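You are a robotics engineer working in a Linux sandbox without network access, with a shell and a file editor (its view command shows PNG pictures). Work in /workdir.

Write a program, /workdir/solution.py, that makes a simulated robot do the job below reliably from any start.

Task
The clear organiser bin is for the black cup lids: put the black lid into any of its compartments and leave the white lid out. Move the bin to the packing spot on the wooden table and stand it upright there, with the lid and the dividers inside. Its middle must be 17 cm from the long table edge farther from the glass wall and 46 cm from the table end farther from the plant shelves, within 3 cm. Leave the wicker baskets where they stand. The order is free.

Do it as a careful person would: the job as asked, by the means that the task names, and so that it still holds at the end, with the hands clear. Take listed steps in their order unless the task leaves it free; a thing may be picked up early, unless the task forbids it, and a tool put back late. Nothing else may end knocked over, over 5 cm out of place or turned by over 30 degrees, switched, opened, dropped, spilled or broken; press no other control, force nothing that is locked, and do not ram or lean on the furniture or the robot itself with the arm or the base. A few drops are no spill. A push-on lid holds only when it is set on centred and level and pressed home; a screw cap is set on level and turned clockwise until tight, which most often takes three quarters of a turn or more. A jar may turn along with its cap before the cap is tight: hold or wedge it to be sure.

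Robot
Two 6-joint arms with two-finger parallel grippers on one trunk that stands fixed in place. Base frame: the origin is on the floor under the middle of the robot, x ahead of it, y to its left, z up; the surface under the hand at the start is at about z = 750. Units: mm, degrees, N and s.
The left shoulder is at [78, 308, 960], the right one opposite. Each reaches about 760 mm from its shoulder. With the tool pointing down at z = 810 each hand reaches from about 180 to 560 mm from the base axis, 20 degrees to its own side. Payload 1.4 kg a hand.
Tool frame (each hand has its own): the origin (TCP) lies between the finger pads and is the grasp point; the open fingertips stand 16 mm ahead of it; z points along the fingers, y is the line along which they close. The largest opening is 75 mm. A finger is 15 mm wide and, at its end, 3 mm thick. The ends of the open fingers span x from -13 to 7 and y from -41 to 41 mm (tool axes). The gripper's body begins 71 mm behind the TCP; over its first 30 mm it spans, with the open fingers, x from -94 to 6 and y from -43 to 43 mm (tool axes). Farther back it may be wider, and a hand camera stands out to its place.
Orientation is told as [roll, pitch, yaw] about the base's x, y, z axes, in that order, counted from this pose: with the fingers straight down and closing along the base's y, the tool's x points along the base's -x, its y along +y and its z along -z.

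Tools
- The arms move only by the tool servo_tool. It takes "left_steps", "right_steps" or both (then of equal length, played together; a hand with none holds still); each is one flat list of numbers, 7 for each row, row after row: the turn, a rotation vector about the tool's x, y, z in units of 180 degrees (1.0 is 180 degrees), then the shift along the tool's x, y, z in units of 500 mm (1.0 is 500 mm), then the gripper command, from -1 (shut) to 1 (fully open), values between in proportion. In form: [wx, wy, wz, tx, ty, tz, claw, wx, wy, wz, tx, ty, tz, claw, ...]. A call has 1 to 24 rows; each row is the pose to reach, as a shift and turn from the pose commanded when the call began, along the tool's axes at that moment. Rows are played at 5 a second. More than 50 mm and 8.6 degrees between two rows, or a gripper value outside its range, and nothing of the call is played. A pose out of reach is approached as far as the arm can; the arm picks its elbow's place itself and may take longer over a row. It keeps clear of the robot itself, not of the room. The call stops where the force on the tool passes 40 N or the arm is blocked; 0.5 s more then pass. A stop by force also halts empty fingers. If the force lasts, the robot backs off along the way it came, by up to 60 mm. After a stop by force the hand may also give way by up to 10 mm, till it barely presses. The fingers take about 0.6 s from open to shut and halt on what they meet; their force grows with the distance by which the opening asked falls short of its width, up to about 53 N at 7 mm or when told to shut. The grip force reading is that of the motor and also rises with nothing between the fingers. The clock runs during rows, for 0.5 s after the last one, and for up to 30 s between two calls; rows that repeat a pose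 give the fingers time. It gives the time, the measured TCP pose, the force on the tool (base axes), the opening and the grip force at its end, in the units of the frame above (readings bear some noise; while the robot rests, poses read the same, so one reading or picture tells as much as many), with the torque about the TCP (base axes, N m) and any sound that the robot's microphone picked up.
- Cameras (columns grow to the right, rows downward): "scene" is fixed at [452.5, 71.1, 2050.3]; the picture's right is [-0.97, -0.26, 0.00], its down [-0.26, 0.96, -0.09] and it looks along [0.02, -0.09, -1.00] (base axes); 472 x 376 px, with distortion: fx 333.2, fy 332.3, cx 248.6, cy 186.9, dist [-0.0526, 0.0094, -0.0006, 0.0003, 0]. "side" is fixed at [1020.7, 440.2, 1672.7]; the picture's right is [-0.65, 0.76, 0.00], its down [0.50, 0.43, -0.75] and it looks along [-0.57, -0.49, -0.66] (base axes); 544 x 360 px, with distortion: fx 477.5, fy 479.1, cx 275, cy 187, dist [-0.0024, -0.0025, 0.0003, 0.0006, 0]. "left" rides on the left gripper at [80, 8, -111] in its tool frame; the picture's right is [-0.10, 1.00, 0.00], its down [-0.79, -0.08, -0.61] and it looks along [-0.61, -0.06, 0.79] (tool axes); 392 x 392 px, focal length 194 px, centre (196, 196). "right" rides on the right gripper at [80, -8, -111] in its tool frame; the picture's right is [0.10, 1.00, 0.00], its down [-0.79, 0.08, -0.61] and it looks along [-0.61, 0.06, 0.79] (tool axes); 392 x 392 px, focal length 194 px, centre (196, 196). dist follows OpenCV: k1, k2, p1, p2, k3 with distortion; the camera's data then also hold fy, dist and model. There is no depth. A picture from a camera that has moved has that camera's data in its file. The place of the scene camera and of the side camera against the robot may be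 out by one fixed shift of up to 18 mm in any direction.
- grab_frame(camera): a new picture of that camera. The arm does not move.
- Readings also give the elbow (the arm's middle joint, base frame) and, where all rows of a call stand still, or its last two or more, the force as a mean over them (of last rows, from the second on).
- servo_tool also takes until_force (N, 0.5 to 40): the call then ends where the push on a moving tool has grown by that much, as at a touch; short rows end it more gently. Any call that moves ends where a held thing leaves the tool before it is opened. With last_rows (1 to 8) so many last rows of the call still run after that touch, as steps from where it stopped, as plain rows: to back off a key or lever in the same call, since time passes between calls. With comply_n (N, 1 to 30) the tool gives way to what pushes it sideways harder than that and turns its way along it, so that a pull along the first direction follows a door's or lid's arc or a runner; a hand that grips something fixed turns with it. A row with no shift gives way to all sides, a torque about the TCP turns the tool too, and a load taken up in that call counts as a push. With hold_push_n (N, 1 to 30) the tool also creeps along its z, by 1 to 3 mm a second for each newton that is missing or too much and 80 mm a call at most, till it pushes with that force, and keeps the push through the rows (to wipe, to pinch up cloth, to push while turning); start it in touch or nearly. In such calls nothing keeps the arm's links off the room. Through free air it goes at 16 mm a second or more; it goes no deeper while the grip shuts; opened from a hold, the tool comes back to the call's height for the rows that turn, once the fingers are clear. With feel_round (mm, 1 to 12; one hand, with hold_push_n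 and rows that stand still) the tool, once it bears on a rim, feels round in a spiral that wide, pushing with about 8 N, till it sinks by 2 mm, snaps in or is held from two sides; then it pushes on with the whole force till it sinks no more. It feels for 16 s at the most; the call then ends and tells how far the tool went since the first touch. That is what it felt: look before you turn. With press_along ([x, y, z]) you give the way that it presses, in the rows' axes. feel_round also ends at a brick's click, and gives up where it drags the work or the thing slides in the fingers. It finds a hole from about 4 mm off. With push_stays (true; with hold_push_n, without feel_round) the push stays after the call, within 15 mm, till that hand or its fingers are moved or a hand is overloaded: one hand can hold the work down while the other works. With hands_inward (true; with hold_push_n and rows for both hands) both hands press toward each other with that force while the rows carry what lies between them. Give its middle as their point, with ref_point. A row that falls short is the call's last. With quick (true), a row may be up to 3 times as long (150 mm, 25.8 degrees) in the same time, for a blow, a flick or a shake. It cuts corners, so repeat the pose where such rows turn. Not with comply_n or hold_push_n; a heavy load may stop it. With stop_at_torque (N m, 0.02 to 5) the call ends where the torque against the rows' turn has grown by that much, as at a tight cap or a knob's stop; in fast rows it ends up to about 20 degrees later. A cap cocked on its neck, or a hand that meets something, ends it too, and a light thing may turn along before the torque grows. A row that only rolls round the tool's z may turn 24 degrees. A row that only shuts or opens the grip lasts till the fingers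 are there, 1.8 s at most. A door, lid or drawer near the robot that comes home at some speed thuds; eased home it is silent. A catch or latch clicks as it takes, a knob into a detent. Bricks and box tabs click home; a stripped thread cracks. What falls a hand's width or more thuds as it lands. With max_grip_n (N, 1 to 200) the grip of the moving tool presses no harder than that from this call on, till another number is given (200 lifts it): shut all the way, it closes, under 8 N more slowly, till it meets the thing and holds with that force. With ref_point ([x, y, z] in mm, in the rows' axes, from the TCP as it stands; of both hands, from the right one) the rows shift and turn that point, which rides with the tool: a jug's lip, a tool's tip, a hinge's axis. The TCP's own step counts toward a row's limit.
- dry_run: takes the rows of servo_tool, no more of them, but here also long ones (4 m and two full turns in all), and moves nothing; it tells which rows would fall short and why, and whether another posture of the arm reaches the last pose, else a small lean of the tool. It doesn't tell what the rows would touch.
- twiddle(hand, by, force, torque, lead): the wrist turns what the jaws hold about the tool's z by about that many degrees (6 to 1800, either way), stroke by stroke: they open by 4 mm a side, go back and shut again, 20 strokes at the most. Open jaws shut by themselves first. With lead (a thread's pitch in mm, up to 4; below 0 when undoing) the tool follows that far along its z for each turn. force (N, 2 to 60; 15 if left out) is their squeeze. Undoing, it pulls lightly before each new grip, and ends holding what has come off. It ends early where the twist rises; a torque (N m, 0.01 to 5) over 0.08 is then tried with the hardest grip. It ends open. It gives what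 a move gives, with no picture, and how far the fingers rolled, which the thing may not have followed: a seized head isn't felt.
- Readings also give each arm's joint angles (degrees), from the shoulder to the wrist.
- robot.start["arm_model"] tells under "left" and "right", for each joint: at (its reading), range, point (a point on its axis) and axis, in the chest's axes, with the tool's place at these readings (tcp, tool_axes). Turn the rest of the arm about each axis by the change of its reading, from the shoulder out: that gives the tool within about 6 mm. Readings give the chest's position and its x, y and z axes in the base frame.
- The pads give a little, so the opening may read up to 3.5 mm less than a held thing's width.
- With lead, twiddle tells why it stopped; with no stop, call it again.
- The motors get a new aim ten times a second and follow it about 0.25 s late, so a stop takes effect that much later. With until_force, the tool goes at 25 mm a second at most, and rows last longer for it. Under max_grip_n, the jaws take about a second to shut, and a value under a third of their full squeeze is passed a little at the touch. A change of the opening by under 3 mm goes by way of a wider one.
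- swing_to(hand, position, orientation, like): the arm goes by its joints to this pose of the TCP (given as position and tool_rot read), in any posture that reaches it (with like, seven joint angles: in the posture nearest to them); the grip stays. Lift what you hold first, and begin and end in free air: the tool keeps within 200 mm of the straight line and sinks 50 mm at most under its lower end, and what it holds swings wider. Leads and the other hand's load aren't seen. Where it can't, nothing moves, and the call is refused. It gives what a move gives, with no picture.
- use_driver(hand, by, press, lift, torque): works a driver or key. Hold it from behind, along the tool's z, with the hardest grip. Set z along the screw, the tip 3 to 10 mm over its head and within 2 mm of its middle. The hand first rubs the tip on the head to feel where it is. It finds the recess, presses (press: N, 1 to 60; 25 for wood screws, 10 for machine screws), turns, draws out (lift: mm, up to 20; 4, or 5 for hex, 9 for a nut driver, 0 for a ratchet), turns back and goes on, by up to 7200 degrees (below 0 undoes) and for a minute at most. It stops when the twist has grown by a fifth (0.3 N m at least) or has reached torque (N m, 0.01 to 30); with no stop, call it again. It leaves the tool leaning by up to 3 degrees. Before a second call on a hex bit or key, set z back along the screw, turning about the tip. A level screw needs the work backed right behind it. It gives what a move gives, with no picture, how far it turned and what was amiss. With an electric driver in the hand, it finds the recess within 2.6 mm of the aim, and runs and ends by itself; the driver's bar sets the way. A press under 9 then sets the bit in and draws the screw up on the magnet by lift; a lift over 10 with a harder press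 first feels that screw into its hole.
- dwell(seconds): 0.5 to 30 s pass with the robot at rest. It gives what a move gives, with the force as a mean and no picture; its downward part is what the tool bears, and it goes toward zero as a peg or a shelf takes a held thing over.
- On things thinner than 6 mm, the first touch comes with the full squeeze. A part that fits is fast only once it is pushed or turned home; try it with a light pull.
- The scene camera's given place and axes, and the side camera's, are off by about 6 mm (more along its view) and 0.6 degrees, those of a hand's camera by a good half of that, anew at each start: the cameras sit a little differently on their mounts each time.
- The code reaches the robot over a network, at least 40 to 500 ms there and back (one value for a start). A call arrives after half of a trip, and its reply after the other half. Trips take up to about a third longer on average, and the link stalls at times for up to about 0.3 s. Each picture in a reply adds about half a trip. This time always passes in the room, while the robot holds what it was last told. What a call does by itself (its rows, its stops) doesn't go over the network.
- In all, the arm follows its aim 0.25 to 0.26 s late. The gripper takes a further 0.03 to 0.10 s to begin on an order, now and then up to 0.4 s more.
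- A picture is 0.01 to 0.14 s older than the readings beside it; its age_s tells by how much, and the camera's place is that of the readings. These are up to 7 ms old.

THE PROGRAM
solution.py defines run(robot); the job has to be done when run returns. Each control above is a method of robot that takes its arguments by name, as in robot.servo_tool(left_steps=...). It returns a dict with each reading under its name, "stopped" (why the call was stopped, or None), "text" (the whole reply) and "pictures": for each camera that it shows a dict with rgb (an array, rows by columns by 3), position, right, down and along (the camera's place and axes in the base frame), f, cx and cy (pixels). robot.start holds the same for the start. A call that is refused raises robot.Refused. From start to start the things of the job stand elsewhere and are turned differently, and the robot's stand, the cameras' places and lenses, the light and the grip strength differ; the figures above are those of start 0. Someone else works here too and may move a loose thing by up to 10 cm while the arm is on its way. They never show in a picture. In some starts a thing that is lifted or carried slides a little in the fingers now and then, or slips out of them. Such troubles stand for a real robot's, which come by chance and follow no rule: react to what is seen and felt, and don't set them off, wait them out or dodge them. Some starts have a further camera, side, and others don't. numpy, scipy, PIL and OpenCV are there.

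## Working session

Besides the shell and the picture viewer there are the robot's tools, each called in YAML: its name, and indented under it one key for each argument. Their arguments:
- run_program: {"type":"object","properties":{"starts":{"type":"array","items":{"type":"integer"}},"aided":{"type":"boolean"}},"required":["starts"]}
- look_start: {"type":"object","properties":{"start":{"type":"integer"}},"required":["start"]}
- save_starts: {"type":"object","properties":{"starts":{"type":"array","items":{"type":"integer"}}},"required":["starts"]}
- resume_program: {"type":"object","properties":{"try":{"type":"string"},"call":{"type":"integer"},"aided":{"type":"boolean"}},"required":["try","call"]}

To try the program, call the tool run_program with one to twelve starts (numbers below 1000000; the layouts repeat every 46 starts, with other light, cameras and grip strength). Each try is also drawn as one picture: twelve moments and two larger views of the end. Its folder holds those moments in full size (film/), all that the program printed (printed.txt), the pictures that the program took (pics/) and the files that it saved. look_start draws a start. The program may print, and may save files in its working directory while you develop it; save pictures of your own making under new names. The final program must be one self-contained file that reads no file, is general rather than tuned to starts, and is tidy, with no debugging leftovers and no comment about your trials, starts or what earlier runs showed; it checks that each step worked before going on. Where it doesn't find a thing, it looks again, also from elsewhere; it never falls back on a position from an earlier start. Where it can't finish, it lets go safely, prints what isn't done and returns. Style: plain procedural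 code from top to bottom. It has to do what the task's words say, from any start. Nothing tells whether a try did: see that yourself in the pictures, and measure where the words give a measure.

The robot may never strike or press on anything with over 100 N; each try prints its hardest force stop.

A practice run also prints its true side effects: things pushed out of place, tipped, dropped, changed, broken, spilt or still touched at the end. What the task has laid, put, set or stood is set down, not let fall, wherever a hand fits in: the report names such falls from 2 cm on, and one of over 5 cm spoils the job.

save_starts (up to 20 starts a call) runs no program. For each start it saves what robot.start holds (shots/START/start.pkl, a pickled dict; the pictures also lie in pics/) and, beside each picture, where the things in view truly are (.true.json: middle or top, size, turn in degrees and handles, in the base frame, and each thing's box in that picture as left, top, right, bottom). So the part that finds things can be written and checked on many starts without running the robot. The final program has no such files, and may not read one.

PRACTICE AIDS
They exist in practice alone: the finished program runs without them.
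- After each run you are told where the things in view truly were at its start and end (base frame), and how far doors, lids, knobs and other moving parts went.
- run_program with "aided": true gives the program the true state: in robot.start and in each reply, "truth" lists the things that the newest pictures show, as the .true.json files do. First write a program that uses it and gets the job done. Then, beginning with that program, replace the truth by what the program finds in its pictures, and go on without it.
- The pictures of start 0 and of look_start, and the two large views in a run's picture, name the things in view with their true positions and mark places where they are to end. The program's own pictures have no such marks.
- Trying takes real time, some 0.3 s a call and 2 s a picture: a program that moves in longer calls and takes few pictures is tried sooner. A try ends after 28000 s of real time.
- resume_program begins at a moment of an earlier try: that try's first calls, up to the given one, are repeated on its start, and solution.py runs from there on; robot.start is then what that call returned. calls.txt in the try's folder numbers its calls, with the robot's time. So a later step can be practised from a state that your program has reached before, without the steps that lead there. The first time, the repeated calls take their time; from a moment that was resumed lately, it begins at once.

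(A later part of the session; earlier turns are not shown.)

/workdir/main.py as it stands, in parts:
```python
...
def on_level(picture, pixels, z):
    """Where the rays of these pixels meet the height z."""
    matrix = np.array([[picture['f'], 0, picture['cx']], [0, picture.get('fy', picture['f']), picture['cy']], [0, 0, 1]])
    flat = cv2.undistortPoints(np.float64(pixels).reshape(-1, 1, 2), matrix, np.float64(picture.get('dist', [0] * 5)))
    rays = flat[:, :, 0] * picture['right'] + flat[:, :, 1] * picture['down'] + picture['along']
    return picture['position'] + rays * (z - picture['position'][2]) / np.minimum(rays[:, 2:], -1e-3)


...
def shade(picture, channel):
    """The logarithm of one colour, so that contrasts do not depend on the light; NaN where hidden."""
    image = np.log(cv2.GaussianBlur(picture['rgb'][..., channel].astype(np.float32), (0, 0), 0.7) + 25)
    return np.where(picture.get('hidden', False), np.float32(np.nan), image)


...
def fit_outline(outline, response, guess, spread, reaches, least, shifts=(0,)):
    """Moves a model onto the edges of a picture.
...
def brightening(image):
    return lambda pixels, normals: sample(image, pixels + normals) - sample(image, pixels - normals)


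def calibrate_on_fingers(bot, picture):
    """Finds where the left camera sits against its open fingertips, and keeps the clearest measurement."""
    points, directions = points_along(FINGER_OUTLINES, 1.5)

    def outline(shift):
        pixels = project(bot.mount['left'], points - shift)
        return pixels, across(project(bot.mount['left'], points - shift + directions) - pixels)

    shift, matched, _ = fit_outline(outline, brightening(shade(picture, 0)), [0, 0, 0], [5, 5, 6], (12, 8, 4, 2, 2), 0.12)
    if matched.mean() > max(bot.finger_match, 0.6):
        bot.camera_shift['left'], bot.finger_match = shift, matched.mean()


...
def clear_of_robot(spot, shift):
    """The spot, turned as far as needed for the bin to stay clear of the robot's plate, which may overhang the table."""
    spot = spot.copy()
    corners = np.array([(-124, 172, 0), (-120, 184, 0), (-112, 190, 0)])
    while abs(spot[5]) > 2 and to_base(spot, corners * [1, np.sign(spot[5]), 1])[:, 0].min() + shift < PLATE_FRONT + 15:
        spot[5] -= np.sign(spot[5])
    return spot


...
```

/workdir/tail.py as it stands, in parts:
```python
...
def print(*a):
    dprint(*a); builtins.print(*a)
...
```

```bash
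cd /workdir && sed -n 760,1120p main.py
```

```text
    if lid is not None:
        lid = fit_lid(picture, lid, 12, (20, 20, 20, 3), False)
    bot.upside_down = lid is not None and bot.lid_source is not None and lid[2] > bot.lid_source[2] + 7
    if bot.upside_down:
        lid = fit_lid(picture, lid - [0, 0, 12, 0, 0, 0], 12, (20, 20, 20, 3), True)
    if lid is None:
        raise Setback('the left hand does not see the black lid')
    if lid[2] < TABLE_Z + COVER_HEIGHT / 2:
        raise Setback('the lid lies on the table, where no finger gets under it')
    edge = find_cover_edge(picture, lid)
    if edge is None:
        raise Setback("the left hand does not see the basket's edge")
    return np.r_[lid[:5], edge[1]], edge[0]


def follow_lid(bot, lid, spread):
    """The lid's place from a new picture of the left hand."""
    now = fit_lid(look(bot, 'left'), lid, 12 * (spread[0] // 6), spread, bot.upside_down)
    if now is None or np.linalg.norm(now[:2] - lid[:2]) > 2.2 * spread[0]:
        raise Setback('the lid is not where it was')
    return now


def hook_pose(bot, lid, pitch, slack=0.0, height=0.0):
    """The shut hand's pose when it reaches over the lid, with its fingertips `slack` behind it."""
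    axes, top_radius = tool_axes(0, pitch, 90), LID_RADIUS + 2 if bot.upside_down else LID_PROFILE[-1][0]
    tip = [top_radius + 3 + 9 / np.tan(np.radians(pitch - 10)) + slack, 0, 9 + height]
    return pose_at(lid, tip - FINGERTIP * axes[:, 2] + 2 * axes[:, 0], 0, pitch, 90)


def drag_lid(bot, lid, behind_edge):
    """Hooks the fingertips behind the lid and draws it forward till it overhangs the cover's edge."""
    way = behind_edge - OVERHANG_DEPTH
    for pitch in (55, 65, 50, 75, 45, 40, 35):
        poses = [hook_pose(bot, lid, pitch, *point) for point in ((-20, 45), (8, 16), (8, 0), (-way, 0))]
        if solve_arm(bot, 'left', hook_pose(bot, lid, pitch, 42))[1] >= 0 and reachable(bot, 'left', poses, 2):
            break
    else:
        return pull_lid_nearer(bot, lid, min(60, way - 10))
    swing(bot, 'left', hook_pose(bot, lid, pitch, -20, 45), 0)
    lid = follow_lid(bot, lid, (12, 12, 12, 2.5))
    for height in (16, 0):
        move(bot, 'left', hook_pose(bot, lid, pitch, 6, height), 8)
        lid = follow_lid(bot, lid, (7, 7, 3, 1))
    goal, hook = to_base(lid, [(-way, 0, 0), (6, 0, 0)])
    for _ in range(10):
        rest, slack = -to_local(lid, goal)[0], to_local(lid, hook)[0]
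        if rest < 3 or slack < -25:
            break
        stroke = min(25, rest)
        move(bot, 'left', hook_pose(bot, lid, pitch, slack - stroke), 6)
        hook = to_base(lid, [slack - stroke, 0, 0])
        lid = follow_lid(bot, np.r_[to_base(lid, [min(0, 3 + max(0, slack) - stroke), 0, 0]), lid[3:]], (10, 8, 3, 1))
    move(bot, 'left', hook_pose(bot, lid, pitch, 3), 6)
    move(bot, 'left', hook_pose(bot, lid, pitch, 0, 45), 12)
    return lid


def press_pose(lid, azimuth, along, height):
    """The shut hand's pose with its fingertips `height` above the lid's top and `along` beyond its middle."""
    tip = yawed(azimuth) @ [along, 0, LID_HEIGHT + height]
    return backed(pose_at(lid, tip, azimuth, 60, 90), FINGERTIP)


def pull_lid_nearer(bot, lid, way):
    """Presses the fingertips on a lid that the hand cannot reach behind, and pulls it along."""
    azimuth = max((-25, 0, 25), key=lambda azimuth: solve_arm(bot, 'left', press_pose(lid, azimuth, -22, 0))[1])
    swing(bot, 'left', press_pose(lid, azimuth, -50, 35), 0)
    lid = follow_lid(bot, lid, (12, 12, 12, 2.5))
    for along, height in ((-24, 12), (-24, -5), (-24 - way, -5), (-24 - way, 35)):
        move(bot, 'left', press_pose(lid, azimuth, along, height), 8)
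    return np.r_[to_base(lid, yawed(azimuth) @ [-way, 0, 0]), lid[3:]]


def pinch_pose(lid, grip, below=5.0, tipped=0.0, opening=FULL_OPENING):
    """The hand's pose with its lower finger `below` the lid's overhang.

    With `tipped` the finger has raised the lid's rim by that angle, and has slid a little farther under it.
    """
    axes, heading, up = tool_axes(grip.azimuth, grip.pitch, 90), yawed(grip.azimuth)[:, 0], np.array([0, 0, 1.0])
    pitch, angle = np.radians([grip.pitch, tipped])
    depth = LID_RADIUS - grip.inset * heading[0]
    tip = np.array([-grip.inset, 0, 0]) - (depth * np.tan(pitch) + below) * up
    tip += 2 * LID_RADIUS * ((1 - np.cos(angle)) * heading + np.sin(angle) * up) + 6 * (angle / pitch) ** 3 * axes[:, 2]
    upwards = np.sin(pitch) * heading + np.cos(pitch) * up
    return pose_at(lid, tip - FINGERTIP * axes[:, 2] + opening / 2 * upwards - axes[:, 0], grip.azimuth, grip.pitch, 90)


def pinch_approach(lid, grip):
    """The poses by which the lower finger comes down in front of the lid and goes under it."""
    before = backed(pinch_pose(lid, grip, 8), 48)
    return [raised(before, 55), before, backed(pinch_pose(lid, grip, 6), 15), pinch_pose(lid, grip)]


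def choose_grip(bot, lid, behind_edge):
    """The straightest and flattest way under the lid that the arm has room for."""
    for azimuth, pitch in [(0, 20), (0, 25), (15, 25), (30, 25), (0, 35), (15, 35), (30, 35), (45, 25), (45, 35), (15, 45),
                           (30, 45), (45, 45), (60, 35), (45, 52), (30, 52)]:
        grip = SimpleNamespace(azimuth=azimuth, pitch=pitch, inset=max(behind_edge, 14) + 7 + 8 * np.sin(np.radians(azimuth)))
        poses = pinch_approach(lid, grip)
        if reachable(bot, 'left', poses + [raised(pose, -4) for pose in poses], 3):
            return grip
    raise Setback('the left hand cannot reach under the lid')


def pinch_lid(bot, lid, behind_edge):
    """Brings the lower finger under the overhang, tips the lid up till it lies on that finger, and shuts the hand."""
    grip = choose_grip(bot, lid, behind_edge)
    swing(bot, 'left', pinch_approach(lid, grip)[0], FULL_OPENING)
    lid = follow_lid(bot, lid, (12, 12, 12, 2.5))
    try:
        for stage, stride, doubt in ((1, 20, 8), (2, 8, 4)):
            move(bot, 'left', pinch_approach(lid, grip)[stage], stride)
            lid = follow_lid(bot, lid, (doubt, doubt, doubt, 1.5))
        move(bot, 'left', pinch_pose(lid, grip), 4)
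    except Setback:
        play(bot, 'left', straight(bot.aim['left'], pinch_approach(lid, grip)[1], 8))
        raise
    arc = [pinch_pose(lid, grip, 0, share * (grip.pitch - 2), FULL_OPENING - share * (FULL_OPENING - 28))
           for share in np.arange(1, 11) / 10]
    play(bot, 'left', [led(bot, 'left', pose) for pose in arc], 28)
    set_fingers(bot, 'left', 0, max_grip_n=30)
    deepen_grip(bot, grip)
    move(bot, 'left', raised(tool_pose(bot, 'left'), 30), 12)


def swivelled(bot, depth, angle, sink):
    """Poses that pitch the hand down by `angle` about the held lid's far edge, while it sinks by `sink`."""
    (position, axes), (width, sag) = tool_pose(bot, 'left'), lid_hold(bot)
    far_edge = turn([sag, 0, 0]) @ [0, 0, 2 * LID_RADIUS] - [0, width / 2, depth]
    turned = [(share, axes @ turn([share * angle, 0, 0])) for share in np.arange(1, 11) / 10]
    return [(position + (axes - new_axes) @ far_edge - [0, 0, share * sink], new_axes) for share, new_axes in turned]


def deepen_grip(bot, grip):
    """Stands the pinched lid up on the cover, slides the loosened fingers down it, and lays it flatter again."""
    for pitch in (60, 66, 54, 48):
        upwards = swivelled(bot, FIRST_DEPTH, pitch - grip.pitch, 10)
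        deep = backed(upwards[-1], -10)
        if reachable(bot, 'left', upwards[1::2] + [deep], 2):
            play(bot, 'left', [led(bot, 'left', pose) for pose in upwards])
            set_fingers(bot, 'left', 24)
            move(bot, 'left', deep, 4)
            set_fingers(bot, 'left', 0)
            play(bot, 'left', swivelled(bot, GRIP_DEPTH, grip.pitch - pitch, 0))
            return


def pick_up_lid(bot, table, lid):
    for _ in range(5):
        lid, behind_edge = inspect_lid(bot, table, lid)
        if behind_edge < OVERHANG_DEPTH + 6:
            bot.lid_source = lid
            return pinch_lid(bot, lid, behind_edge)
        lid = drag_lid(bot, lid, behind_edge)
    raise Setback('the lid does not come to the edge')


def holds_lid(bot):
    return bot.opening['left'] == 0 and 1.2 < bot.reading['left_opening'] < 26


def lid_hold(bot):
    """The opening of the fingers on the lid, and the angle by which the lid hangs below their line.

    The squeeze tips the lid towards its wide face, and the more it has, the farther the fingers are shut.
    """
    if not holds_lid(bot):
        raise Setback('the lid is not in the fingers')
    width = bot.reading['left_opening']
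    return width, np.clip(5 * (17 - width), 0, 60) * (-1 if bot.upside_down else 1)


def leaning_pose(stand, hold, height=0.0, share=None):
    """The hand's pose for standing the lid on its far edge, raised by `height`. The lid is taken to lie as far out
    as at the first pinch: it settles there when the grip is loosened, and the fingers have room in the bin.

    With `share` the grip is loose and the lid has sunk that much of its way down, with its rim sliding along
    the lower finger to the tip.
    """
    (opening, sag), depth = hold, FIRST_DEPTH
    pitch = min(RELEASE_PITCH - sag / 2, CARRY_PITCH + max(0, -sag) if height > 30 else 90)
    lean = pitch + sag
    if share is not None:
        pitch, lean = pitch + share * (LAST_PITCH - pitch), lean + share * (LAST_LEAN - lean)
        depth, opening = depth - share ** 2 * (depth + FINGERTIP), LOOSE_OPENING
    rim = 2 * LID_RADIUS * turn([0, lean, 0]) @ [-1, 0, 0] + [0, 0, height]
    return pose_at(stand, rim + tool_axes(0, pitch, 90) @ [0, opening / 2, depth], 0, pitch, 90)


def lay_lid_down(bot, stand):
    """Stands the lid on its far edge, loosens the grip, and lowers the near edge till it slides off the finger."""
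    for height, stride in ((45, 20), (15, 12), (-5, 5)):
        hold = lid_hold(bot)
        pose = leaning_pose(stand, hold, height)
        move(bot, 'left', pose, stride)
        if tool_pose(bot, 'left')[0][2] > pose[0][2] + 16 + max(0, -height):
            raise Setback('the lid is caught on its way down')
    set_fingers(bot, 'left', LOOSE_OPENING)
    arc = [leaning_pose(stand, hold, 0, share) for share in np.arange(1, 15) / 14]
    play(bot, 'left', [led(bot, 'left', pose) for pose in arc])
    move(bot, 'left', backed(arc[-1], 20), 5)
    move(bot, 'left', raised(backed(arc[-1], 35), 50), 20)


def stand_in_bin(box, compartment, azimuth):
    """Where the lid's far edge is to meet the floor of a front compartment."""
    point = np.array([-60, compartment, BIN_FLOOR]) + yawed(azimuth) @ [34, 0, 0]
    return np.r_[to_base(box, point), box[3:5], box[5] + azimuth]


def choose_compartment(bot, box):
    """The first front compartment that the arm has room for, and the direction in which the hand goes into it."""
    hold = lid_hold(bot)
    for compartment in (128, 5, -117):
        for azimuth in (-20, -28, -10, 0):
            stand = stand_in_bin(box, compartment, azimuth)
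            poses = [leaning_pose(stand, hold, height) for height in (205, 45, -15)]
            last = leaning_pose(stand - [8, 0, 0, 0, 0, 0], hold, -8, 1)
            if reachable(bot, 'left', poses + [last, backed(last, 35)], 6):
                return compartment, azimuth
    raise Setback('the left hand cannot reach into the bin')


def carry_lid(bot, stand, height):
    """Brings the lid to `height` above a stand by way of a high point, since the hand dips in a long swing."""
    rise(bot, 'left', 1020)
    position, axes = joint_path(bot, 'left', leaning_pose(stand, lid_hold(bot), height), 3)[1]
    tops = [(np.r_[position[:2], z], axes) for z in (1065, 1045, 1025)]
    swing(bot, 'left', first_reachable(bot, 'left', tops, "a way over the bin's rim", 2))
    swing(bot, 'left', leaning_pose(stand, lid_hold(bot), height))


def put_lid_in_bin(bot, box):
    """Carries the lid over the bin and lays it down in a front compartment."""
    carry_lid(bot, stand_in_bin(box, *choose_compartment(bot, box)), 205)
    box = follow_bin(bot, 'left', box, 70)
    way_in = choose_compartment(bot, box)
    move(bot, 'left', leaning_pose(stand_in_bin(box, *way_in), lid_hold(bot), 140), 20)
    lay_lid_down(bot, stand_in_bin(follow_bin(bot, 'left', box, 25), *way_in))


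def carry_lid_back(bot):
    """Brings the held lid over the cover that it was taken from, and gives a place to stand it there."""
    stand = np.r_[to_base(bot.lid_source, [75, 0, 0]), bot.lid_source[3:]]
    carry_lid(bot, stand, 90)
    return stand


def put_lid_back(bot):
    lay_lid_down(bot, carry_lid_back(bot))


# ---------------------------------------------------------------- the job

def next_step(bot, table, tolerance):
    """Looks at how things stand, notes what is still undone, and does it."""
    park(bot, 'right')
    if holds_lid(bot):
        carry_lid_back(bot)
    else:
        park(bot, 'left')
    picture, spot = look(bot, 'scene'), np.r_[to_base(table, SPOT), table[3:]]
    middle = np.r_[to_base(table, [300, 420, 0]), table[3:]]
    box = find_bin(picture, middle, 380, 32)
    if box is None:
        box = look_for_bin(bot, middle)
    if np.linalg.norm(box[:2] - spot[:2]) > tolerance:
        bot.undone = 'the bin is not on its spot'
        return slide_bin(bot, box, spot)
    bot.undone = 'the black lid is not in the bin'
    if not holds_lid(bot):
        lid = find_lid(picture, table, [TABLE_Z, TABLE_Z + COVER_HEIGHT], 0.72)
        if lid is None:
            lid = look_for_lid(bot, table, box)
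        if np.all(np.abs(to_local(box, lid[:3])[:2]) < [115, 185]):
            bot.undone = None
            return
        pick_up_lid(bot, table, np.r_[lid[:2], TABLE_Z + COVER_HEIGHT, lid[3:]])
    put_lid_in_bin(bot, box)


def attempt(step, bot, *arguments):
    """Runs a step and gives its result; after a setback the bin is let go and the result is None."""
    try:
        return step(bot, *arguments)
    except (Setback, bot.robot.Refused) as setback:
        print('Setback:', setback)
    if bot.holds_bin:
        attempt(let_go_of_bin, bot)


def run(robot):
    bot = connect(robot)
    calibrate_on_fingers(bot, robot.start['pictures']['left'])
    table = None
    for count in range(12):
        if table is None:
            table = attempt(survey, bot)
        else:
            attempt(next_step, bot, table, min(10 + count, 20))
        if bot.undone is None:
            print('Done: the bin stands on its spot with the black lid in it.')
            return
    if holds_lid(bot):
        attempt(put_lid_back, bot)
    attempt(park, bot, 'right')
    if not holds_lid(bot):
        attempt(park, bot, 'left')
    print('Not done:', bot.undone)
```

```bash
cd /workdir && awk 'length>120{print FILENAME": "FNR": "length}' main.py; python - <<'E'
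import ast,re,collections
src=open('main.py').read()
t=ast.parse(src)
names=collections.Counter(n.id for n in ast.walk(t) if isinstance(n,ast.Name) and isinstance(n.ctx,ast.Load))
for n in t.body:
    if isinstance(n,ast.FunctionDef):
        if names[n.name]==0: print('unused fn',n.name)
        loads={x.id for x in ast.walk(n) if isinstance(x,ast.Name) and isinstance(x.ctx,ast.Load)}
        stores={x.id for x in ast.walk(n) if isinstance(x,ast.Name) and isinstance(x.ctx,ast.Store)}
        args={a.arg for f in ast.walk(n) if isinstance(f,(ast.FunctionDef,ast.Lambda)) for a in f.args.args}
        u=(stores|args)-loads-{'_'}
        if u: print(n.name,'unused',u)
    if isinstance(n,ast.Assign):
        for x in ast.walk(n.targets[0]):
            if isinstance(x,ast.Name) and names[x.id]==0: print('unused const',x.id)
E
cat tail.py; cat mk.sh; cat lg.sh
```

```text
main.py: 309: 121
main.py: 424: 122
main.py: 687: 121
main.py: 856: 123
main.py: 858: 126
unused fn run


# ======== development wrapper ========
import pickle, time, sys
np.set_printoptions(linewidth=220, suppress=True, precision=1)
import builtins
_log = open('log.txt', 'w', buffering=1)
def dprint(*a): builtins.print(*a, file=_log)
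D = SimpleNamespace(n=0, truth={}, bot=None, depth=0)
class Spy:
    def __init__(s, r): s.r = r; s.start = r.start; s.Refused = r.Refused; s.note(r.start)
    def note(s, rep):
        for t in rep.get('truth', []):
            k = t['name']
            if k == 'cup lid':
                if 'white' not in D.truth and t['centre'][2] < 800 or 'white' in D.truth and np.linalg.norm(np.array(t['centre']) - D.truth['white']['centre']) < 3: k = 'white'
                else: k = 'black'
            if k in ('black', 'clear organiser bin', 'large basket lid', 'large lidded basket'):
                o = D.truth.get(k)
                if o is None or np.linalg.norm(np.array(o['centre']) - t['centre']) > 1.5 or abs(o['tilt'] - t['tilt']) > 1: dprint('      TRUE', k, t['centre'], 'yaw', t['yaw'], 'tilt', t['tilt'], t.get('foot_top_z'))
                else: continue
            D.truth[k] = t
    def servo_tool(s, **kw):
        rep = s.r.servo_tool(**kw); D.n += 1; h = 'left' if 'left_steps' in kw else 'right'
        dprint('%3d' % D.n, '%.0fs' % rep['time'], sys._getframe(2).f_code.co_name, h, len(kw[h + '_steps']) // 7, 'p', rep[h + '_position'], 'F', rep[h + '_wrist_force'], 'open', rep[h + '_opening'], rep[h + '_grasp_force'], 'q', np.round(np.array(rep[h + '_joint angles'])[JOINTS]).astype(int), rep['stopped'] or '', rep.get('sound') or '')
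        return rep
    def grab_frame(s, camera):
        rep = s.r.grab_frame(camera=camera); D.n += 1; s.note(rep); D.rep = rep
        return rep
    def dry_run(s, **kw):
        rep = s.r.dry_run(**kw); D.n += 1
        if 'short' in rep['text']: dprint('%3d' % D.n, 'dry', sys._getframe(2).f_code.co_name, rep['text'][:150])
        return rep
    def swing_to(s, **kw):
        rep = s.r.swing_to(**kw); D.n += 1; dprint('%3d' % D.n, 'swing_to', kw['hand'], np.array(rep[kw['hand'] + '_position']) - kw['position'])
        return rep
    def dwell(s, **kw):
        rep = s.r.dwell(**kw); D.n += 1; dprint('%3d' % D.n, 'dwell', rep['left_position'], rep['right_position'])
        return rep
    def __getattr__(s, k): return getattr(s.r, k)
def _wrap(name, show):
    f = globals()[name]
    def g(*a, **k):
        r = f(*a, **k); show(r, a); return r
    globals()[name] = g
def _look(r, a):
    bot = a[0]; pickle.dump(dict(pic=r, cam=a[1], reading={k: v for k, v in bot.reading.items() if k != 'pictures'}, truth=dict(D.truth), mount={h: dict(m, rgb=np.zeros((392, 392, 0))) for h, m in bot.mount.items()}, shift=bot.camera_shift), open('g%03d_%s.pkl' % (D.n, a[1]), 'wb'))
def _say(name): return lambda r, a: dprint('    %d' % D.n, name, r)
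def _moved(r, a):
    p = tool_pose(a[0], a[1]); dprint('        err', p[0] - a[2][0], turn_vector(p[1] @ a[2][1].T))
def _cal(r, a): dprint('    shift', a[0].camera_shift['left'], round(a[0].finger_match, 2))
_wrap('look', _look); _wrap('move', _moved); _wrap('swing', _moved); _wrap('calibrate_on_fingers', _cal)
for _n in ('fit_bin', 'clear_of_robot', 'fit_lid', 'find_lid', 'find_cover_edge', 'find_near_edge', 'find_right_end', 'survey', 'choose_grip', 'choose_compartment'): _wrap(_n, _say(_n))
def print(*a):
    dprint(*a); builtins.print(*a)
_run = run
def run(robot):
    _run(Spy(robot))
#!/bin/bash
cat main.py tail.py "$@" > solution.py
#!/bin/bash
# lg.sh run from to : log lines between call numbers
awk -v a=$2 -v b=$3 '{ if ($1 ~ /^[0-9]+$/) n=$1; if (n>=a && n<=b) print }' runs/$1/log.txt | grep -v "shift" | sed -e 's/np.float64//g' -e 's/  */ /g' -e 's/\([0-9]\.[0-9]\)[0-9]*/\1/g' | awk '/^ err/{printf " %s",$0;next}{printf "\n%s",$0}' | cut -c1-210; echo
```

```bash
cd /workdir && cp main.py main_v7.py && python - <<'E'
s=open('main.py').read()
def rep(a,b):
    global s
    assert s.count(a)==1,a
    s=s.replace(a,b)
rep("""    matrix = np.array([[picture['f'], 0, picture['cx']], [0, picture.get('fy', picture['f']), picture['cy']], [0, 0, 1]])
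""","""    fx, fy = picture['f'], picture.get('fy', picture['f'])
    matrix = np.array([[fx, 0, picture['cx']], [0, fy, picture['cy']], [0, 0, 1]])
""")
rep("""    shift, matched, _ = fit_outline(outline, brightening(shade(picture, 0)), [0, 0, 0], [5, 5, 6], (12, 8, 4, 2, 2), 0.12)
""","""    response = brightening(shade(picture, 0))
    shift, matched, _ = fit_outline(outline, response, [0, 0, 0], [5, 5, 6], (12, 8, 4, 2, 2), 0.12)
""")
rep('''    """The spot, turned as far as needed for the bin to stay clear of the robot's plate, which may overhang the table."""
''','''    """The spot, turned as far as needed to keep the bin clear of the robot's plate, which may overhang the table."""
''')
rep("""    for azimuth, pitch in [(0, 20), (0, 25), (15, 25), (30, 25), (0, 35), (15, 35), (30, 35), (45, 25), (45, 35), (15, 45),
                           (30, 45), (45, 45), (60, 35), (45, 52), (30, 52)]:
        grip = SimpleNamespace(azimuth=azimuth, pitch=pitch, inset=max(behind_edge, 14) + 7 + 8 * np.sin(np.radians(azimuth)))
""","""    for azimuth, pitch in [(0, 20), (0, 25), (15, 25), (30, 25), (0, 35), (15, 35), (30, 35), (45, 25), (45, 35),
                           (15, 45), (30, 45), (45, 45), (60, 35), (45, 52), (30, 52)]:
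        inset = max(behind_edge, 14) + 7 + 8 * np.sin(np.radians(azimuth))
        grip = SimpleNamespace(azimuth=azimuth, pitch=pitch, inset=inset)
""")
open('main.py','w').write(s)
E
awk 'length>120{print FILENAME": "FNR": "length}' main.py; ./mk.sh; python -c "import ast;ast.parse(open('solution.py').read())"; cat summ.py
```

```text
import json,pickle,glob,os,sys
for s in sorted(int(x) for x in os.listdir('shots')):
    if not os.path.exists(f'shots/{s}/start.pkl'): continue
    st=pickle.load(open(f'shots/{s}/start.pkl','rb'))
    T=json.load(open(f'shots/{s}/pics/000_scene.true.json'))['things']
    print('==',s,list(st['pictures']),'L',st['left_position'],'R',st['right_position'], 'scene',st['pictures']['scene']['position'],st['pictures']['scene']['rgb'].shape, round(st['pictures']['scene']['f']))
    for t in T:
        if 'divider' in t['name'] or t['name']=='large basket lid': continue
        print('   ',t['name'],t.get('centre',t.get('top')),t['size'],t['yaw'],t.get('tilt'))
```

run_program:
  starts: [230,232,233,234,235,237,238,239,240,241,242,243]
  aided: true

```text
start 230: the program ran to its end; ended at 178 s after 111 calls; force stops 0; side effects: none; picture: runs/043_start230/film.png
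truly, at the start (base frame, mm): cup lid middle [520.0, 270.0, 863.0], turned -90.0 degrees; clear organiser bin middle [548.0, -341.0, 838.0], turned -90.0 degrees; wooden table top [620.0, 100.0, 750.0], turned -90.0 degrees; long divider middle [543.0, -341.0, 818.0], turned -90.0 degrees; short divider middle [546.0, -281.0, 818.0], turned 0.0 degrees; cup lid middle [370.0, 331.0, 759.0], turned -90.0 degrees; short divider middle [546.0, -401.0, 818.0], turned 0.0 degrees; large basket lid middle [600.0, 350.0, 849.0], turned -90.0 degrees; large lidded basket middle [600.0, 350.0, 797.0], turned -90.0 degrees
truly, at the end (base frame, mm): cup lid middle [288.0, -16.0, 763.0], turned -108.0 degrees; clear organiser bin middle [351.0, -149.0, 838.0], turned -92.0 degrees; wooden table top [620.0, 100.0, 750.0], turned -90.0 degrees; cup lid middle [370.0, 331.0, 759.0], turned -90.0 degrees
Setback: the lid is not where it was
Done: the bin stands on its spot with the black lid in it.

start 232: the program ran to its end; ended at 156 s after 92 calls; force stops 0; side effects: none; picture: runs/043_start232/film.png
truly, at the start (base frame, mm): cup lid middle [570.0, 220.0, 863.0], turned -90.0 degrees; clear organiser bin middle [620.0, -140.0, 838.0], turned -90.0 degrees; wooden table top [670.0, 50.0, 750.0], turned -90.0 degrees; cup lid middle [469.0, 470.0, 759.0], turned -90.0 degrees; large basket lid middle [650.0, 300.0, 849.0], turned -90.0 degrees; short divider middle [618.0, -200.0, 818.0], turned 0.0 degrees; large lidded basket middle [650.0, 300.0, 797.0], turned -90.0 degrees; long divider middle [615.0, -140.0, 818.0], turned -90.0 degrees; short divider middle [618.0, -80.0, 818.0], turned 0.0 degrees
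truly, at the end (base frame, mm): cup lid middle [328.0, -84.0, 763.0], turned -107.0 degrees; clear organiser bin middle [397.0, -200.0, 838.0], turned -89.0 degrees; wooden table top [670.0, 50.0, 750.0], turned -90.0 degrees; cup lid middle [469.0, 470.0, 759.0], turned -90.0 degrees; paper cup middle [350.0, 880.0, 805.0], turned -80.0 degrees
Done: the bin stands on its spot with the black lid in it.

start 233: the program ran to its end; ended at 161 s after 97 calls; force stops 0; side effects: none; picture: runs/043_start233/film.png
truly, at the start (base frame, mm): cup lid middle [620.0, 170.0, 863.0], turned -90.0 degrees; clear organiser bin middle [524.0, -177.0, 838.0], turned -90.0 degrees; wooden table top [720.0, 0.0, 750.0], turned -90.0 degrees; short divider middle [522.0, -237.0, 818.0], turned 0.0 degrees; long divider middle [519.0, -177.0, 818.0], turned -90.0 degrees; short divider middle [522.0, -117.0, 818.0], turned 0.0 degrees; cup lid middle [470.0, 557.0, 759.0], turned -90.0 degrees; large basket lid middle [700.0, 250.0, 849.0], turned -90.0 degrees; large lidded basket middle [700.0, 250.0, 797.0], turned -90.0 degrees
truly, at the end (base frame, mm): cup lid middle [380.0, -120.0, 763.0], turned -106.0 degrees; clear organiser bin middle [450.0, -247.0, 838.0], turned -88.0 degrees; wooden table top [720.0, 0.0, 750.0], turned -90.0 degrees; paper cup middle [400.0, 830.0, 805.0], turned -80.0 degrees; cup lid middle [470.0, 557.0, 759.0], turned -90.0 degrees
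Done: the bin stands on its spot with the black lid in it.

start 234: the program ran to its end; ended at 232 s after 107 calls; force stops 0; side effects: none; picture: runs/043_start234/film.png
truly, at the start (base frame, mm): cup lid middle [570.0, 270.0, 863.0], turned -90.0 degrees; clear organiser bin middle [629.0, -243.0, 838.0], turned -90.0 degrees; wooden table top [670.0, 100.0, 750.0], turned -90.0 degrees; cup lid middle [420.0, 343.0, 759.0], turned -90.0 degrees; short divider middle [627.0, -303.0, 818.0], turned 0.0 degrees; long divider middle [624.0, -243.0, 818.0], turned -90.0 degrees; large basket lid middle [650.0, 350.0, 849.0], turned -90.0 degrees; short divider middle [627.0, -183.0, 818.0], turned 0.0 degrees; large lidded basket middle [650.0, 350.0, 797.0], turned -90.0 degrees
truly, at the end (base frame, mm): cup lid middle [332.0, -19.0, 763.0], turned -102.0 degrees; clear organiser bin middle [397.0, -150.0, 838.0], turned -90.0 degrees; wooden table top [670.0, 100.0, 750.0], turned -90.0 degrees
Setback: the lid is not where it was
Done: the bin stands on its spot with the black lid in it.

start 235: the program ran to its end; ended at 158 s after 92 calls; force stops 0; side effects: none; picture: runs/043_start235/film.png
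truly, at the start (base frame, mm): cup lid middle [620.0, 170.0, 863.0], turned -90.0 degrees; clear organiser bin middle [492.0, -169.0, 838.0], turned -90.0 degrees; wooden table top [720.0, 0.0, 750.0], turned -90.0 degrees; short divider middle [490.0, -229.0, 818.0], turned 0.0 degrees; cup lid middle [470.0, 383.0, 759.0], turned -90.0 degrees; long divider middle [487.0, -169.0, 818.0], turned -90.0 degrees; short divider middle [490.0, -109.0, 818.0], turned 0.0 degrees; large basket lid middle [700.0, 250.0, 849.0], turned -90.0 degrees; large lidded basket middle [700.0, 250.0, 797.0], turned -90.0 degrees
truly, at the end (base frame, mm): cup lid middle [379.0, -124.0, 763.0], turned -108.0 degrees; clear organiser bin middle [451.0, -253.0, 838.0], turned -88.0 degrees; wooden table top [720.0, 0.0, 750.0], turned -90.0 degrees
Done: the bin stands on its spot with the black lid in it.

start 237: the program ran to its end; ended at 184 s after 99 calls; force stops 0; side effects: none; picture: runs/043_start237/film.png
truly, at the start (base frame, mm): cup lid middle [520.0, 220.0, 863.0], turned -90.0 degrees; clear organiser bin middle [550.0, -150.0, 838.0], turned -90.0 degrees; wooden table top [620.0, 50.0, 750.0], turned -90.0 degrees; short divider middle [548.0, -210.0, 818.0], turned 0.0 degrees; large basket lid middle [600.0, 300.0, 849.0], turned -90.0 degrees; cup lid middle [330.0, 470.0, 759.0], turned -90.0 degrees; long divider middle [545.0, -150.0, 818.0], turned -90.0 degrees; large lidded basket middle [600.0, 300.0, 797.0], turned -90.0 degrees; short divider middle [548.0, -90.0, 818.0], turned 0.0 degrees
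truly, at the end (base frame, mm): cup lid middle [282.0, -83.0, 763.0], turned -101.0 degrees; clear organiser bin middle [350.0, -199.0, 838.0], turned -89.0 degrees; wooden table top [620.0, 50.0, 750.0], turned -90.0 degrees; cup lid middle [330.0, 470.0, 759.0], turned -90.0 degrees; paper cup middle [300.0, 880.0, 805.0], turned -80.0 degrees
Done: the bin stands on its spot with the black lid in it.

start 238: the program ran to its end; ended at 217 s after 116 calls; force stops 0; side effects: none; picture: runs/043_start238/film.png
truly, at the start (base frame, mm): cup lid middle [620.0, 220.0, 863.0], turned -90.0 degrees; clear organiser bin middle [642.0, -361.0, 838.0], turned -90.0 degrees; wooden table top [720.0, 50.0, 750.0], turned -90.0 degrees; cup lid middle [470.0, 328.0, 759.0], turned -90.0 degrees; short divider middle [640.0, -301.0, 818.0], turned 0.0 degrees; long divider middle [637.0, -361.0, 818.0], turned -90.0 degrees; short divider middle [640.0, -421.0, 818.0], turned 0.0 degrees; large basket lid middle [700.0, 300.0, 849.0], turned -90.0 degrees; large lidded basket middle [700.0, 300.0, 797.0], turned -90.0 degrees
truly, at the end (base frame, mm): cup lid middle [382.0, -64.0, 763.0], turned -110.0 degrees; clear organiser bin middle [446.0, -198.0, 838.0], turned -92.0 degrees; wooden table top [720.0, 50.0, 750.0], turned -90.0 degrees
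Setback: the lid is not where it was
Done: the bin stands on its spot with the black lid in it.

start 239: the program ran to its end; ended at 188 s after 112 calls; force stops 0; side effects: none; picture: runs/043_start239/film.png
truly, at the start (base frame, mm): cup lid middle [212.0, 594.0, 863.0], turned -45.0 degrees; clear organiser bin middle [587.0, 8.0, 838.0], turned -45.0 degrees; wooden table top [403.0, 544.0, 750.0], turned -45.0 degrees; short divider middle [544.0, 49.0, 818.0], turned 45.0 degrees; long divider middle [584.0, 4.0, 818.0], turned -45.0 degrees; short divider middle [629.0, -36.0, 818.0], turned 45.0 degrees; large basket lid middle [212.0, 707.0, 849.0], turned -45.0 degrees
truly, at the end (base frame, mm): cup lid middle [335.0, 133.0, 763.0], turned -106.0 degrees; clear organiser bin middle [389.0, 175.0, 838.0], turned -54.0 degrees; wooden table top [403.0, 544.0, 750.0], turned -45.0 degrees; cup lid middle [28.0, 566.0, 759.0], turned -45.0 degrees; large basket lid middle [212.0, 707.0, 849.0], turned -45.0 degrees; large lidded basket middle [212.0, 707.0, 797.0], turned -45.0 degrees
Setback: the lid is not where it was
Done: the bin stands on its spot with the black lid in it.

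start 240: the program ran to its end; ended at 203 s after 97 calls; force stops 0; side effects: none; picture: runs/043_start240/film.png
truly, at the start (base frame, mm): cup lid middle [620.0, 220.0, 863.0], turned -90.0 degrees; clear organiser bin middle [603.0, -89.0, 838.0], turned -90.0 degrees; wooden table top [720.0, 50.0, 750.0], turned -90.0 degrees; short divider middle [601.0, -149.0, 818.0], turned 0.0 degrees; long divider middle [598.0, -89.0, 818.0], turned -90.0 degrees; large basket lid middle [700.0, 300.0, 849.0], turned -90.0 degrees; large lidded basket middle [700.0, 300.0, 797.0], turned -90.0 degrees; short divider middle [601.0, -29.0, 818.0], turned 0.0 degrees; cup lid middle [470.0, 617.0, 759.0], turned -90.0 degrees
truly, at the end (base frame, mm): cup lid middle [377.0, -74.0, 763.0], turned -104.0 degrees; clear organiser bin middle [447.0, -202.0, 838.0], turned -89.0 degrees; wooden table top [720.0, 50.0, 750.0], turned -90.0 degrees; cup lid middle [470.0, 617.0, 759.0], turned -90.0 degrees
Done: the bin stands on its spot with the black lid in it.

start 241: the program ran to its end; ended at 177 s after 89 calls; force stops 0; side effects: none; picture: runs/043_start241/film.png
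truly, at the start (base frame, mm): cup lid middle [570.0, 170.0, 863.0], turned -90.0 degrees; clear organiser bin middle [648.0, -368.0, 838.0], turned -90.0 degrees; wooden table top [670.0, 0.0, 750.0], turned -90.0 degrees; cup lid middle [420.0, 270.0, 759.0], turned -90.0 degrees; large basket lid middle [650.0, 250.0, 849.0], turned -90.0 degrees; short divider middle [646.0, -308.0, 818.0], turned 0.0 degrees; long divider middle [643.0, -368.0, 818.0], turned -90.0 degrees; large lidded basket middle [650.0, 250.0, 797.0], turned -90.0 degrees; short divider middle [646.0, -428.0, 818.0], turned 0.0 degrees
truly, at the end (base frame, mm): cup lid middle [337.0, -118.0, 763.0], turned -95.0 degrees; clear organiser bin middle [405.0, -247.0, 838.0], turned -89.0 degrees; wooden table top [670.0, 0.0, 750.0], turned -90.0 degrees
Done: the bin stands on its spot with the black lid in it.

start 242: the program ran to its end; ended at 172 s after 99 calls; force stops 0; side effects: none; picture: runs/043_start242/film.png
truly, at the start (base frame, mm): cup lid middle [520.0, 220.0, 863.0], turned -90.0 degrees; clear organiser bin middle [595.0, -125.0, 838.0], turned -90.0 degrees; wooden table top [620.0, 50.0, 750.0], turned -90.0 degrees; large basket lid middle [600.0, 300.0, 849.0], turned -90.0 degrees; large lidded basket middle [600.0, 300.0, 797.0], turned -90.0 degrees; short divider middle [593.0, -185.0, 818.0], turned 0.0 degrees; long divider middle [590.0, -125.0, 818.0], turned -90.0 degrees; cup lid middle [370.0, 566.0, 759.0], turned -90.0 degrees; short divider middle [593.0, -65.0, 818.0], turned 0.0 degrees
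truly, at the end (base frame, mm): cup lid middle [281.0, -66.0, 763.0], turned -108.0 degrees; clear organiser bin middle [352.0, -196.0, 838.0], turned -89.0 degrees; wooden table top [620.0, 50.0, 750.0], turned -90.0 degrees; cup lid middle [370.0, 566.0, 759.0], turned -90.0 degrees; paper cup middle [300.0, 880.0, 805.0], turned -80.0 degrees
Done: the bin stands on its spot with the black lid in it.

start 243: the program ran to its end; ended at 145 s after 92 calls; force stops 0; side effects: none; picture: runs/043_start243/film.png
truly, at the start (base frame, mm): cup lid middle [620.0, 270.0, 863.0], turned -90.0 degrees; clear organiser bin middle [538.0, -100.0, 838.0], turned -90.0 degrees; wooden table top [720.0, 100.0, 750.0], turned -90.0 degrees; short divider middle [536.0, -160.0, 818.0], turned 0.0 degrees; long divider middle [533.0, -100.0, 818.0], turned -90.0 degrees; cup lid middle [434.0, 520.0, 759.0], turned -90.0 degrees; short divider middle [536.0, -40.0, 818.0], turned 0.0 degrees; large basket lid middle [700.0, 350.0, 849.0], turned -90.0 degrees; large lidded basket middle [700.0, 350.0, 797.0], turned -90.0 degrees
truly, at the end (base frame, mm): cup lid middle [381.0, -17.0, 763.0], turned -107.0 degrees; clear organiser bin middle [450.0, -147.0, 838.0], turned -89.0 degrees; wooden table top [720.0, 100.0, 750.0], turned -90.0 degrees; cup lid middle [434.0, 520.0, 759.0], turned -90.0 degrees
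Done: the bin stands on its spot with the black lid in it.
```

```bash
cd /workdir && cp main.py solution.py && md5sum solution.py && grep -n "open(\|pickle\|truth" solution.py
```

```text
812d645923cb042d87471ac52d339aa2  solution.py
```

run_program:
  starts: [38,40,41,42,43,44,45,305,308,311,328,336]

```text
start 38: the simulator could not run this start; take another

start 40: the program ran to its end; ended at 167 s after 92 calls; force stops 0; side effects: none; picture: runs/044_start40/film.png
truly, at the start (base frame, mm): cup lid middle [620.0, 220.0, 863.0], turned -90.0 degrees; clear organiser bin middle [609.0, -241.0, 838.0], turned -90.0 degrees; wooden table top [720.0, 50.0, 750.0], turned -90.0 degrees; cup lid middle [470.0, 409.0, 759.0], turned -90.0 degrees; short divider middle [607.0, -301.0, 818.0], turned 0.0 degrees; long divider middle [604.0, -241.0, 818.0], turned -90.0 degrees; short divider middle [607.0, -181.0, 818.0], turned 0.0 degrees; large basket lid middle [700.0, 300.0, 849.0], turned -90.0 degrees; large lidded basket middle [700.0, 300.0, 797.0], turned -90.0 degrees
truly, at the end (base frame, mm): cup lid middle [385.0, -70.0, 763.0], turned -110.0 degrees; clear organiser bin middle [453.0, -201.0, 838.0], turned -90.0 degrees; wooden table top [720.0, 50.0, 750.0], turned -90.0 degrees; paper cup middle [400.0, 880.0, 805.0], turned -80.0 degrees
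Done: the bin stands on its spot with the black lid in it.

start 41: the simulator could not run this start; take another

start 42: the program ran to its end; ended at 162 s after 92 calls; force stops 0; side effects: none; picture: runs/044_start42/film.png
truly, at the start (base frame, mm): cup lid middle [620.0, 170.0, 863.0], turned -90.0 degrees; clear organiser bin middle [630.0, -348.0, 838.0], turned -90.0 degrees; wooden table top [720.0, 0.0, 750.0], turned -90.0 degrees; cup lid middle [470.0, 454.0, 759.0], turned -90.0 degrees; long divider middle [625.0, -348.0, 818.0], turned -90.0 degrees; short divider middle [628.0, -288.0, 818.0], turned 0.0 degrees; short divider middle [628.0, -408.0, 818.0], turned 0.0 degrees; large basket lid middle [700.0, 250.0, 849.0], turned -90.0 degrees; large lidded basket middle [700.0, 250.0, 797.0], turned -90.0 degrees
truly, at the end (base frame, mm): cup lid middle [382.0, -111.0, 763.0], turned -99.0 degrees; clear organiser bin middle [448.0, -240.0, 838.0], turned -90.0 degrees; wooden table top [720.0, 0.0, 750.0], turned -90.0 degrees; cup lid middle [470.0, 454.0, 759.0], turned -90.0 degrees
Done: the bin stands on its spot with the black lid in it.

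start 43: the program ran to its end; ended at 213 s after 115 calls; force stops 0; side effects: none; picture: runs/044_start43/film.png
truly, at the start (base frame, mm): cup lid middle [520.0, 220.0, 863.0], turned -90.0 degrees; clear organiser bin middle [506.0, -283.0, 838.0], turned -90.0 degrees; wooden table top [620.0, 50.0, 750.0], turned -90.0 degrees; cup lid middle [370.0, 301.0, 759.0], turned -90.0 degrees; long divider middle [501.0, -283.0, 818.0], turned -90.0 degrees; short divider middle [504.0, -343.0, 818.0], turned 0.0 degrees; short divider middle [504.0, -223.0, 818.0], turned 0.0 degrees; large basket lid middle [600.0, 300.0, 849.0], turned -90.0 degrees; large lidded basket middle [600.0, 300.0, 797.0], turned -90.0 degrees
truly, at the end (base frame, mm): cup lid middle [292.0, -67.0, 763.0], turned -108.0 degrees; clear organiser bin middle [355.0, -200.0, 838.0], turned -91.0 degrees; wooden table top [620.0, 50.0, 750.0], turned -90.0 degrees; short divider middle [352.0, -259.0, 818.0], turned -1.0 degrees
Setback: the lid is not where it was
Done: the bin stands on its spot with the black lid in it.

start 44: the program ran to its end; ended at 179 s after 98 calls; force stops 0; side effects: none; picture: runs/044_start44/film.png
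truly, at the start (base frame, mm): cup lid middle [247.0, 488.0, 863.0], turned -45.0 degrees; clear organiser bin middle [571.0, -103.0, 838.0], turned -45.0 degrees; wooden table top [438.0, 438.0, 750.0], turned -45.0 degrees; large basket lid middle [247.0, 601.0, 849.0], turned -45.0 degrees; large lidded basket middle [247.0, 601.0, 797.0], turned -45.0 degrees; long divider middle [567.0, -106.0, 818.0], turned -45.0 degrees; cup lid middle [105.0, 419.0, 759.0], turned -45.0 degrees; short divider middle [612.0, -146.0, 818.0], turned 45.0 degrees; short divider middle [527.0, -62.0, 818.0], turned 45.0 degrees
truly, at the end (base frame, mm): cup lid middle [287.0, 119.0, 763.0], turned -87.0 degrees; clear organiser bin middle [426.0, 67.0, 838.0], turned -48.0 degrees; wooden table top [438.0, 438.0, 750.0], turned -45.0 degrees; cup lid middle [105.0, 419.0, 759.0], turned -45.0 degrees; large basket lid middle [248.0, 602.0, 849.0], turned -45.0 degrees; large lidded basket middle [248.0, 601.0, 797.0], turned -45.0 degrees
Done: the bin stands on its spot with the black lid in it.

start 45: the program ran to its end; ended at 214 s after 107 calls; force stops 0; side effects: none; picture: runs/044_start45/film.png
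truly, at the start (base frame, mm): cup lid middle [620.0, 220.0, 863.0], turned -90.0 degrees; clear organiser bin middle [658.0, -86.0, 838.0], turned -90.0 degrees; wooden table top [720.0, 50.0, 750.0], turned -90.0 degrees; large basket lid middle [700.0, 300.0, 849.0], turned -90.0 degrees; short divider middle [656.0, -146.0, 818.0], turned 0.0 degrees; large lidded basket middle [700.0, 300.0, 797.0], turned -90.0 degrees; cup lid middle [470.0, 592.0, 759.0], turned -90.0 degrees; long divider middle [653.0, -86.0, 818.0], turned -90.0 degrees; short divider middle [656.0, -26.0, 818.0], turned 0.0 degrees
truly, at the end (base frame, mm): cup lid middle [380.0, -75.0, 763.0], turned -99.0 degrees; clear organiser bin middle [449.0, -202.0, 838.0], turned -89.0 degrees; wooden table top [720.0, 50.0, 750.0], turned -90.0 degrees; cup lid middle [470.0, 592.0, 759.0], turned -90.0 degrees
Setback: the lid is not where it was
Done: the bin stands on its spot with the black lid in it.

start 305: the program ran to its end; ended at 155 s after 99 calls; force stops 0; side effects: none; picture: runs/044_start305/film.png
truly, at the start (base frame, mm): cup lid middle [177.0, 559.0, 863.0], turned -45.0 degrees; clear organiser bin middle [571.0, 29.0, 838.0], turned -45.0 degrees; wooden table top [368.0, 509.0, 750.0], turned -45.0 degrees; short divider middle [527.0, 70.0, 818.0], turned 45.0 degrees; long divider middle [567.0, 25.0, 818.0], turned -45.0 degrees; short divider middle [612.0, -15.0, 818.0], turned 45.0 degrees; large basket lid middle [177.0, 672.0, 849.0], turned -45.0 degrees; cup lid middle [25.0, 498.0, 759.0], turned -45.0 degrees; large lidded basket middle [177.0, 672.0, 797.0], turned -45.0 degrees
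truly, at the end (base frame, mm): cup lid middle [288.0, 120.0, 763.0], turned -132.0 degrees; clear organiser bin middle [352.0, 142.0, 838.0], turned -75.0 degrees; wooden table top [368.0, 509.0, 750.0], turned -45.0 degrees; cup lid middle [25.0, 498.0, 759.0], turned -45.0 degrees; large basket lid middle [177.0, 672.0, 849.0], turned -45.0 degrees; large lidded basket middle [177.0, 672.0, 797.0], turned -45.0 degrees
Done: the bin stands on its spot with the black lid in it.

start 308: the program ran to its end; ended at 155 s after 93 calls; force stops 0; side effects: none; picture: runs/044_start308/film.png
truly, at the start (base frame, mm): cup lid middle [247.0, 488.0, 863.0], turned -45.0 degrees; clear organiser bin middle [541.0, 122.0, 838.0], turned -45.0 degrees; wooden table top [438.0, 438.0, 750.0], turned -45.0 degrees; large basket lid middle [247.0, 601.0, 849.0], turned -45.0 degrees; large lidded basket middle [247.0, 601.0, 797.0], turned -45.0 degrees; cup lid middle [56.0, 467.0, 759.0], turned -45.0 degrees; medium basket lid middle [163.0, 1039.0, 844.0], turned -45.0 degrees; small lidded basket middle [157.0, 1045.0, 888.0], turned -39.0 degrees; small basket lid middle [157.0, 1045.0, 933.0], turned -39.0 degrees; short divider middle [582.0, 78.0, 818.0], turned 45.0 degrees; medium lidded basket middle [163.0, 1039.0, 795.0], turned -45.0 degrees; long divider middle [537.0, 119.0, 818.0], turned -45.0 degrees
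truly, at the end (base frame, mm): cup lid middle [292.0, 107.0, 763.0], turned -105.0 degrees; clear organiser bin middle [424.0, 67.0, 838.0], turned -46.0 degrees; wooden table top [438.0, 438.0, 750.0], turned -45.0 degrees; cup lid middle [56.0, 467.0, 759.0], turned -45.0 degrees; large basket lid middle [248.0, 601.0, 849.0], turned -45.0 degrees; large lidded basket middle [247.0, 601.0, 797.0], turned -45.0 degrees
Done: the bin stands on its spot with the black lid in it.

start 311: the program ran to its end; ended at 204 s after 97 calls; force stops 0; side effects: none; picture: runs/044_start311/film.png
truly, at the start (base frame, mm): cup lid middle [520.0, 220.0, 863.0], turned -90.0 degrees; clear organiser bin middle [518.0, -244.0, 838.0], turned -90.0 degrees; wooden table top [620.0, 50.0, 750.0], turned -90.0 degrees; cup lid middle [370.0, 310.0, 759.0], turned -90.0 degrees; short divider middle [516.0, -304.0, 818.0], turned 0.0 degrees; long divider middle [513.0, -244.0, 818.0], turned -90.0 degrees; short divider middle [516.0, -184.0, 818.0], turned 0.0 degrees; large basket lid middle [600.0, 300.0, 849.0], turned -90.0 degrees; large lidded basket middle [600.0, 300.0, 797.0], turned -90.0 degrees
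truly, at the end (base frame, mm): cup lid middle [287.0, -72.0, 763.0], turned -111.0 degrees; clear organiser bin middle [352.0, -204.0, 838.0], turned -91.0 degrees; wooden table top [620.0, 50.0, 750.0], turned -90.0 degrees; short divider middle [350.0, -264.0, 818.0], turned -1.0 degrees; cup lid middle [370.0, 310.0, 759.0], turned -90.0 degrees
Done: the bin stands on its spot with the black lid in it.

start 328: the program ran to its end; ended at 157 s after 92 calls; force stops 0; side effects: none; picture: runs/044_start328/film.png
truly, at the start (base frame, mm): cup lid middle [246.0, 557.0, 863.0], turned -45.0 degrees; clear organiser bin middle [510.0, 74.0, 838.0], turned -45.0 degrees; wooden table top [438.0, 509.0, 750.0], turned -45.0 degrees; large basket lid middle [247.0, 672.0, 849.0], turned -45.0 degrees; large lidded basket middle [247.0, 672.0, 797.0], turned -45.0 degrees; short divider middle [551.0, 30.0, 818.0], turned 45.0 degrees; long divider middle [506.0, 71.0, 818.0], turned -45.0 degrees; short divider middle [466.0, 115.0, 818.0], turned 45.0 degrees
truly, at the end (base frame, mm): cup lid middle [286.0, 165.0, 796.0], turned -96.0 degrees; clear organiser bin middle [425.0, 136.0, 838.0], turned -47.0 degrees; wooden table top [438.0, 509.0, 750.0], turned -45.0 degrees; cup lid middle [-62.0, 602.0, 759.0], turned -45.0 degrees; large basket lid middle [247.0, 672.0, 849.0], turned -45.0 degrees; large lidded basket middle [247.0, 672.0, 797.0], turned -45.0 degrees
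Done: the bin stands on its spot with the black lid in it.

start 336: the program ran to its end; ended at 179 s after 107 calls; force stops 0; side effects: none; picture: runs/044_start336/film.png
truly, at the start (base frame, mm): cup lid middle [570.0, 170.0, 863.0], turned -90.0 degrees; clear organiser bin middle [608.0, -270.0, 838.0], turned -90.0 degrees; wooden table top [670.0, 0.0, 750.0], turned -90.0 degrees; long divider middle [603.0, -270.0, 818.0], turned -90.0 degrees; short divider middle [606.0, -330.0, 818.0], turned 0.0 degrees; short divider middle [606.0, -210.0, 818.0], turned 0.0 degrees; cup lid middle [420.0, 513.0, 759.0], turned -90.0 degrees; large basket lid middle [650.0, 250.0, 849.0], turned -90.0 degrees; large lidded basket middle [650.0, 250.0, 797.0], turned -90.0 degrees
truly, at the end (base frame, mm): cup lid middle [329.0, -127.0, 763.0], turned -103.0 degrees; clear organiser bin middle [397.0, -248.0, 838.0], turned -89.0 degrees; wooden table top [670.0, 0.0, 750.0], turned -90.0 degrees; cup lid middle [420.0, 513.0, 759.0], turned -90.0 degrees; short divider middle [396.0, -308.0, 818.0], turned 1.0 degrees
Setback: the lid is not where it was
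Done: the bin stands on its spot with the black lid in it.
```

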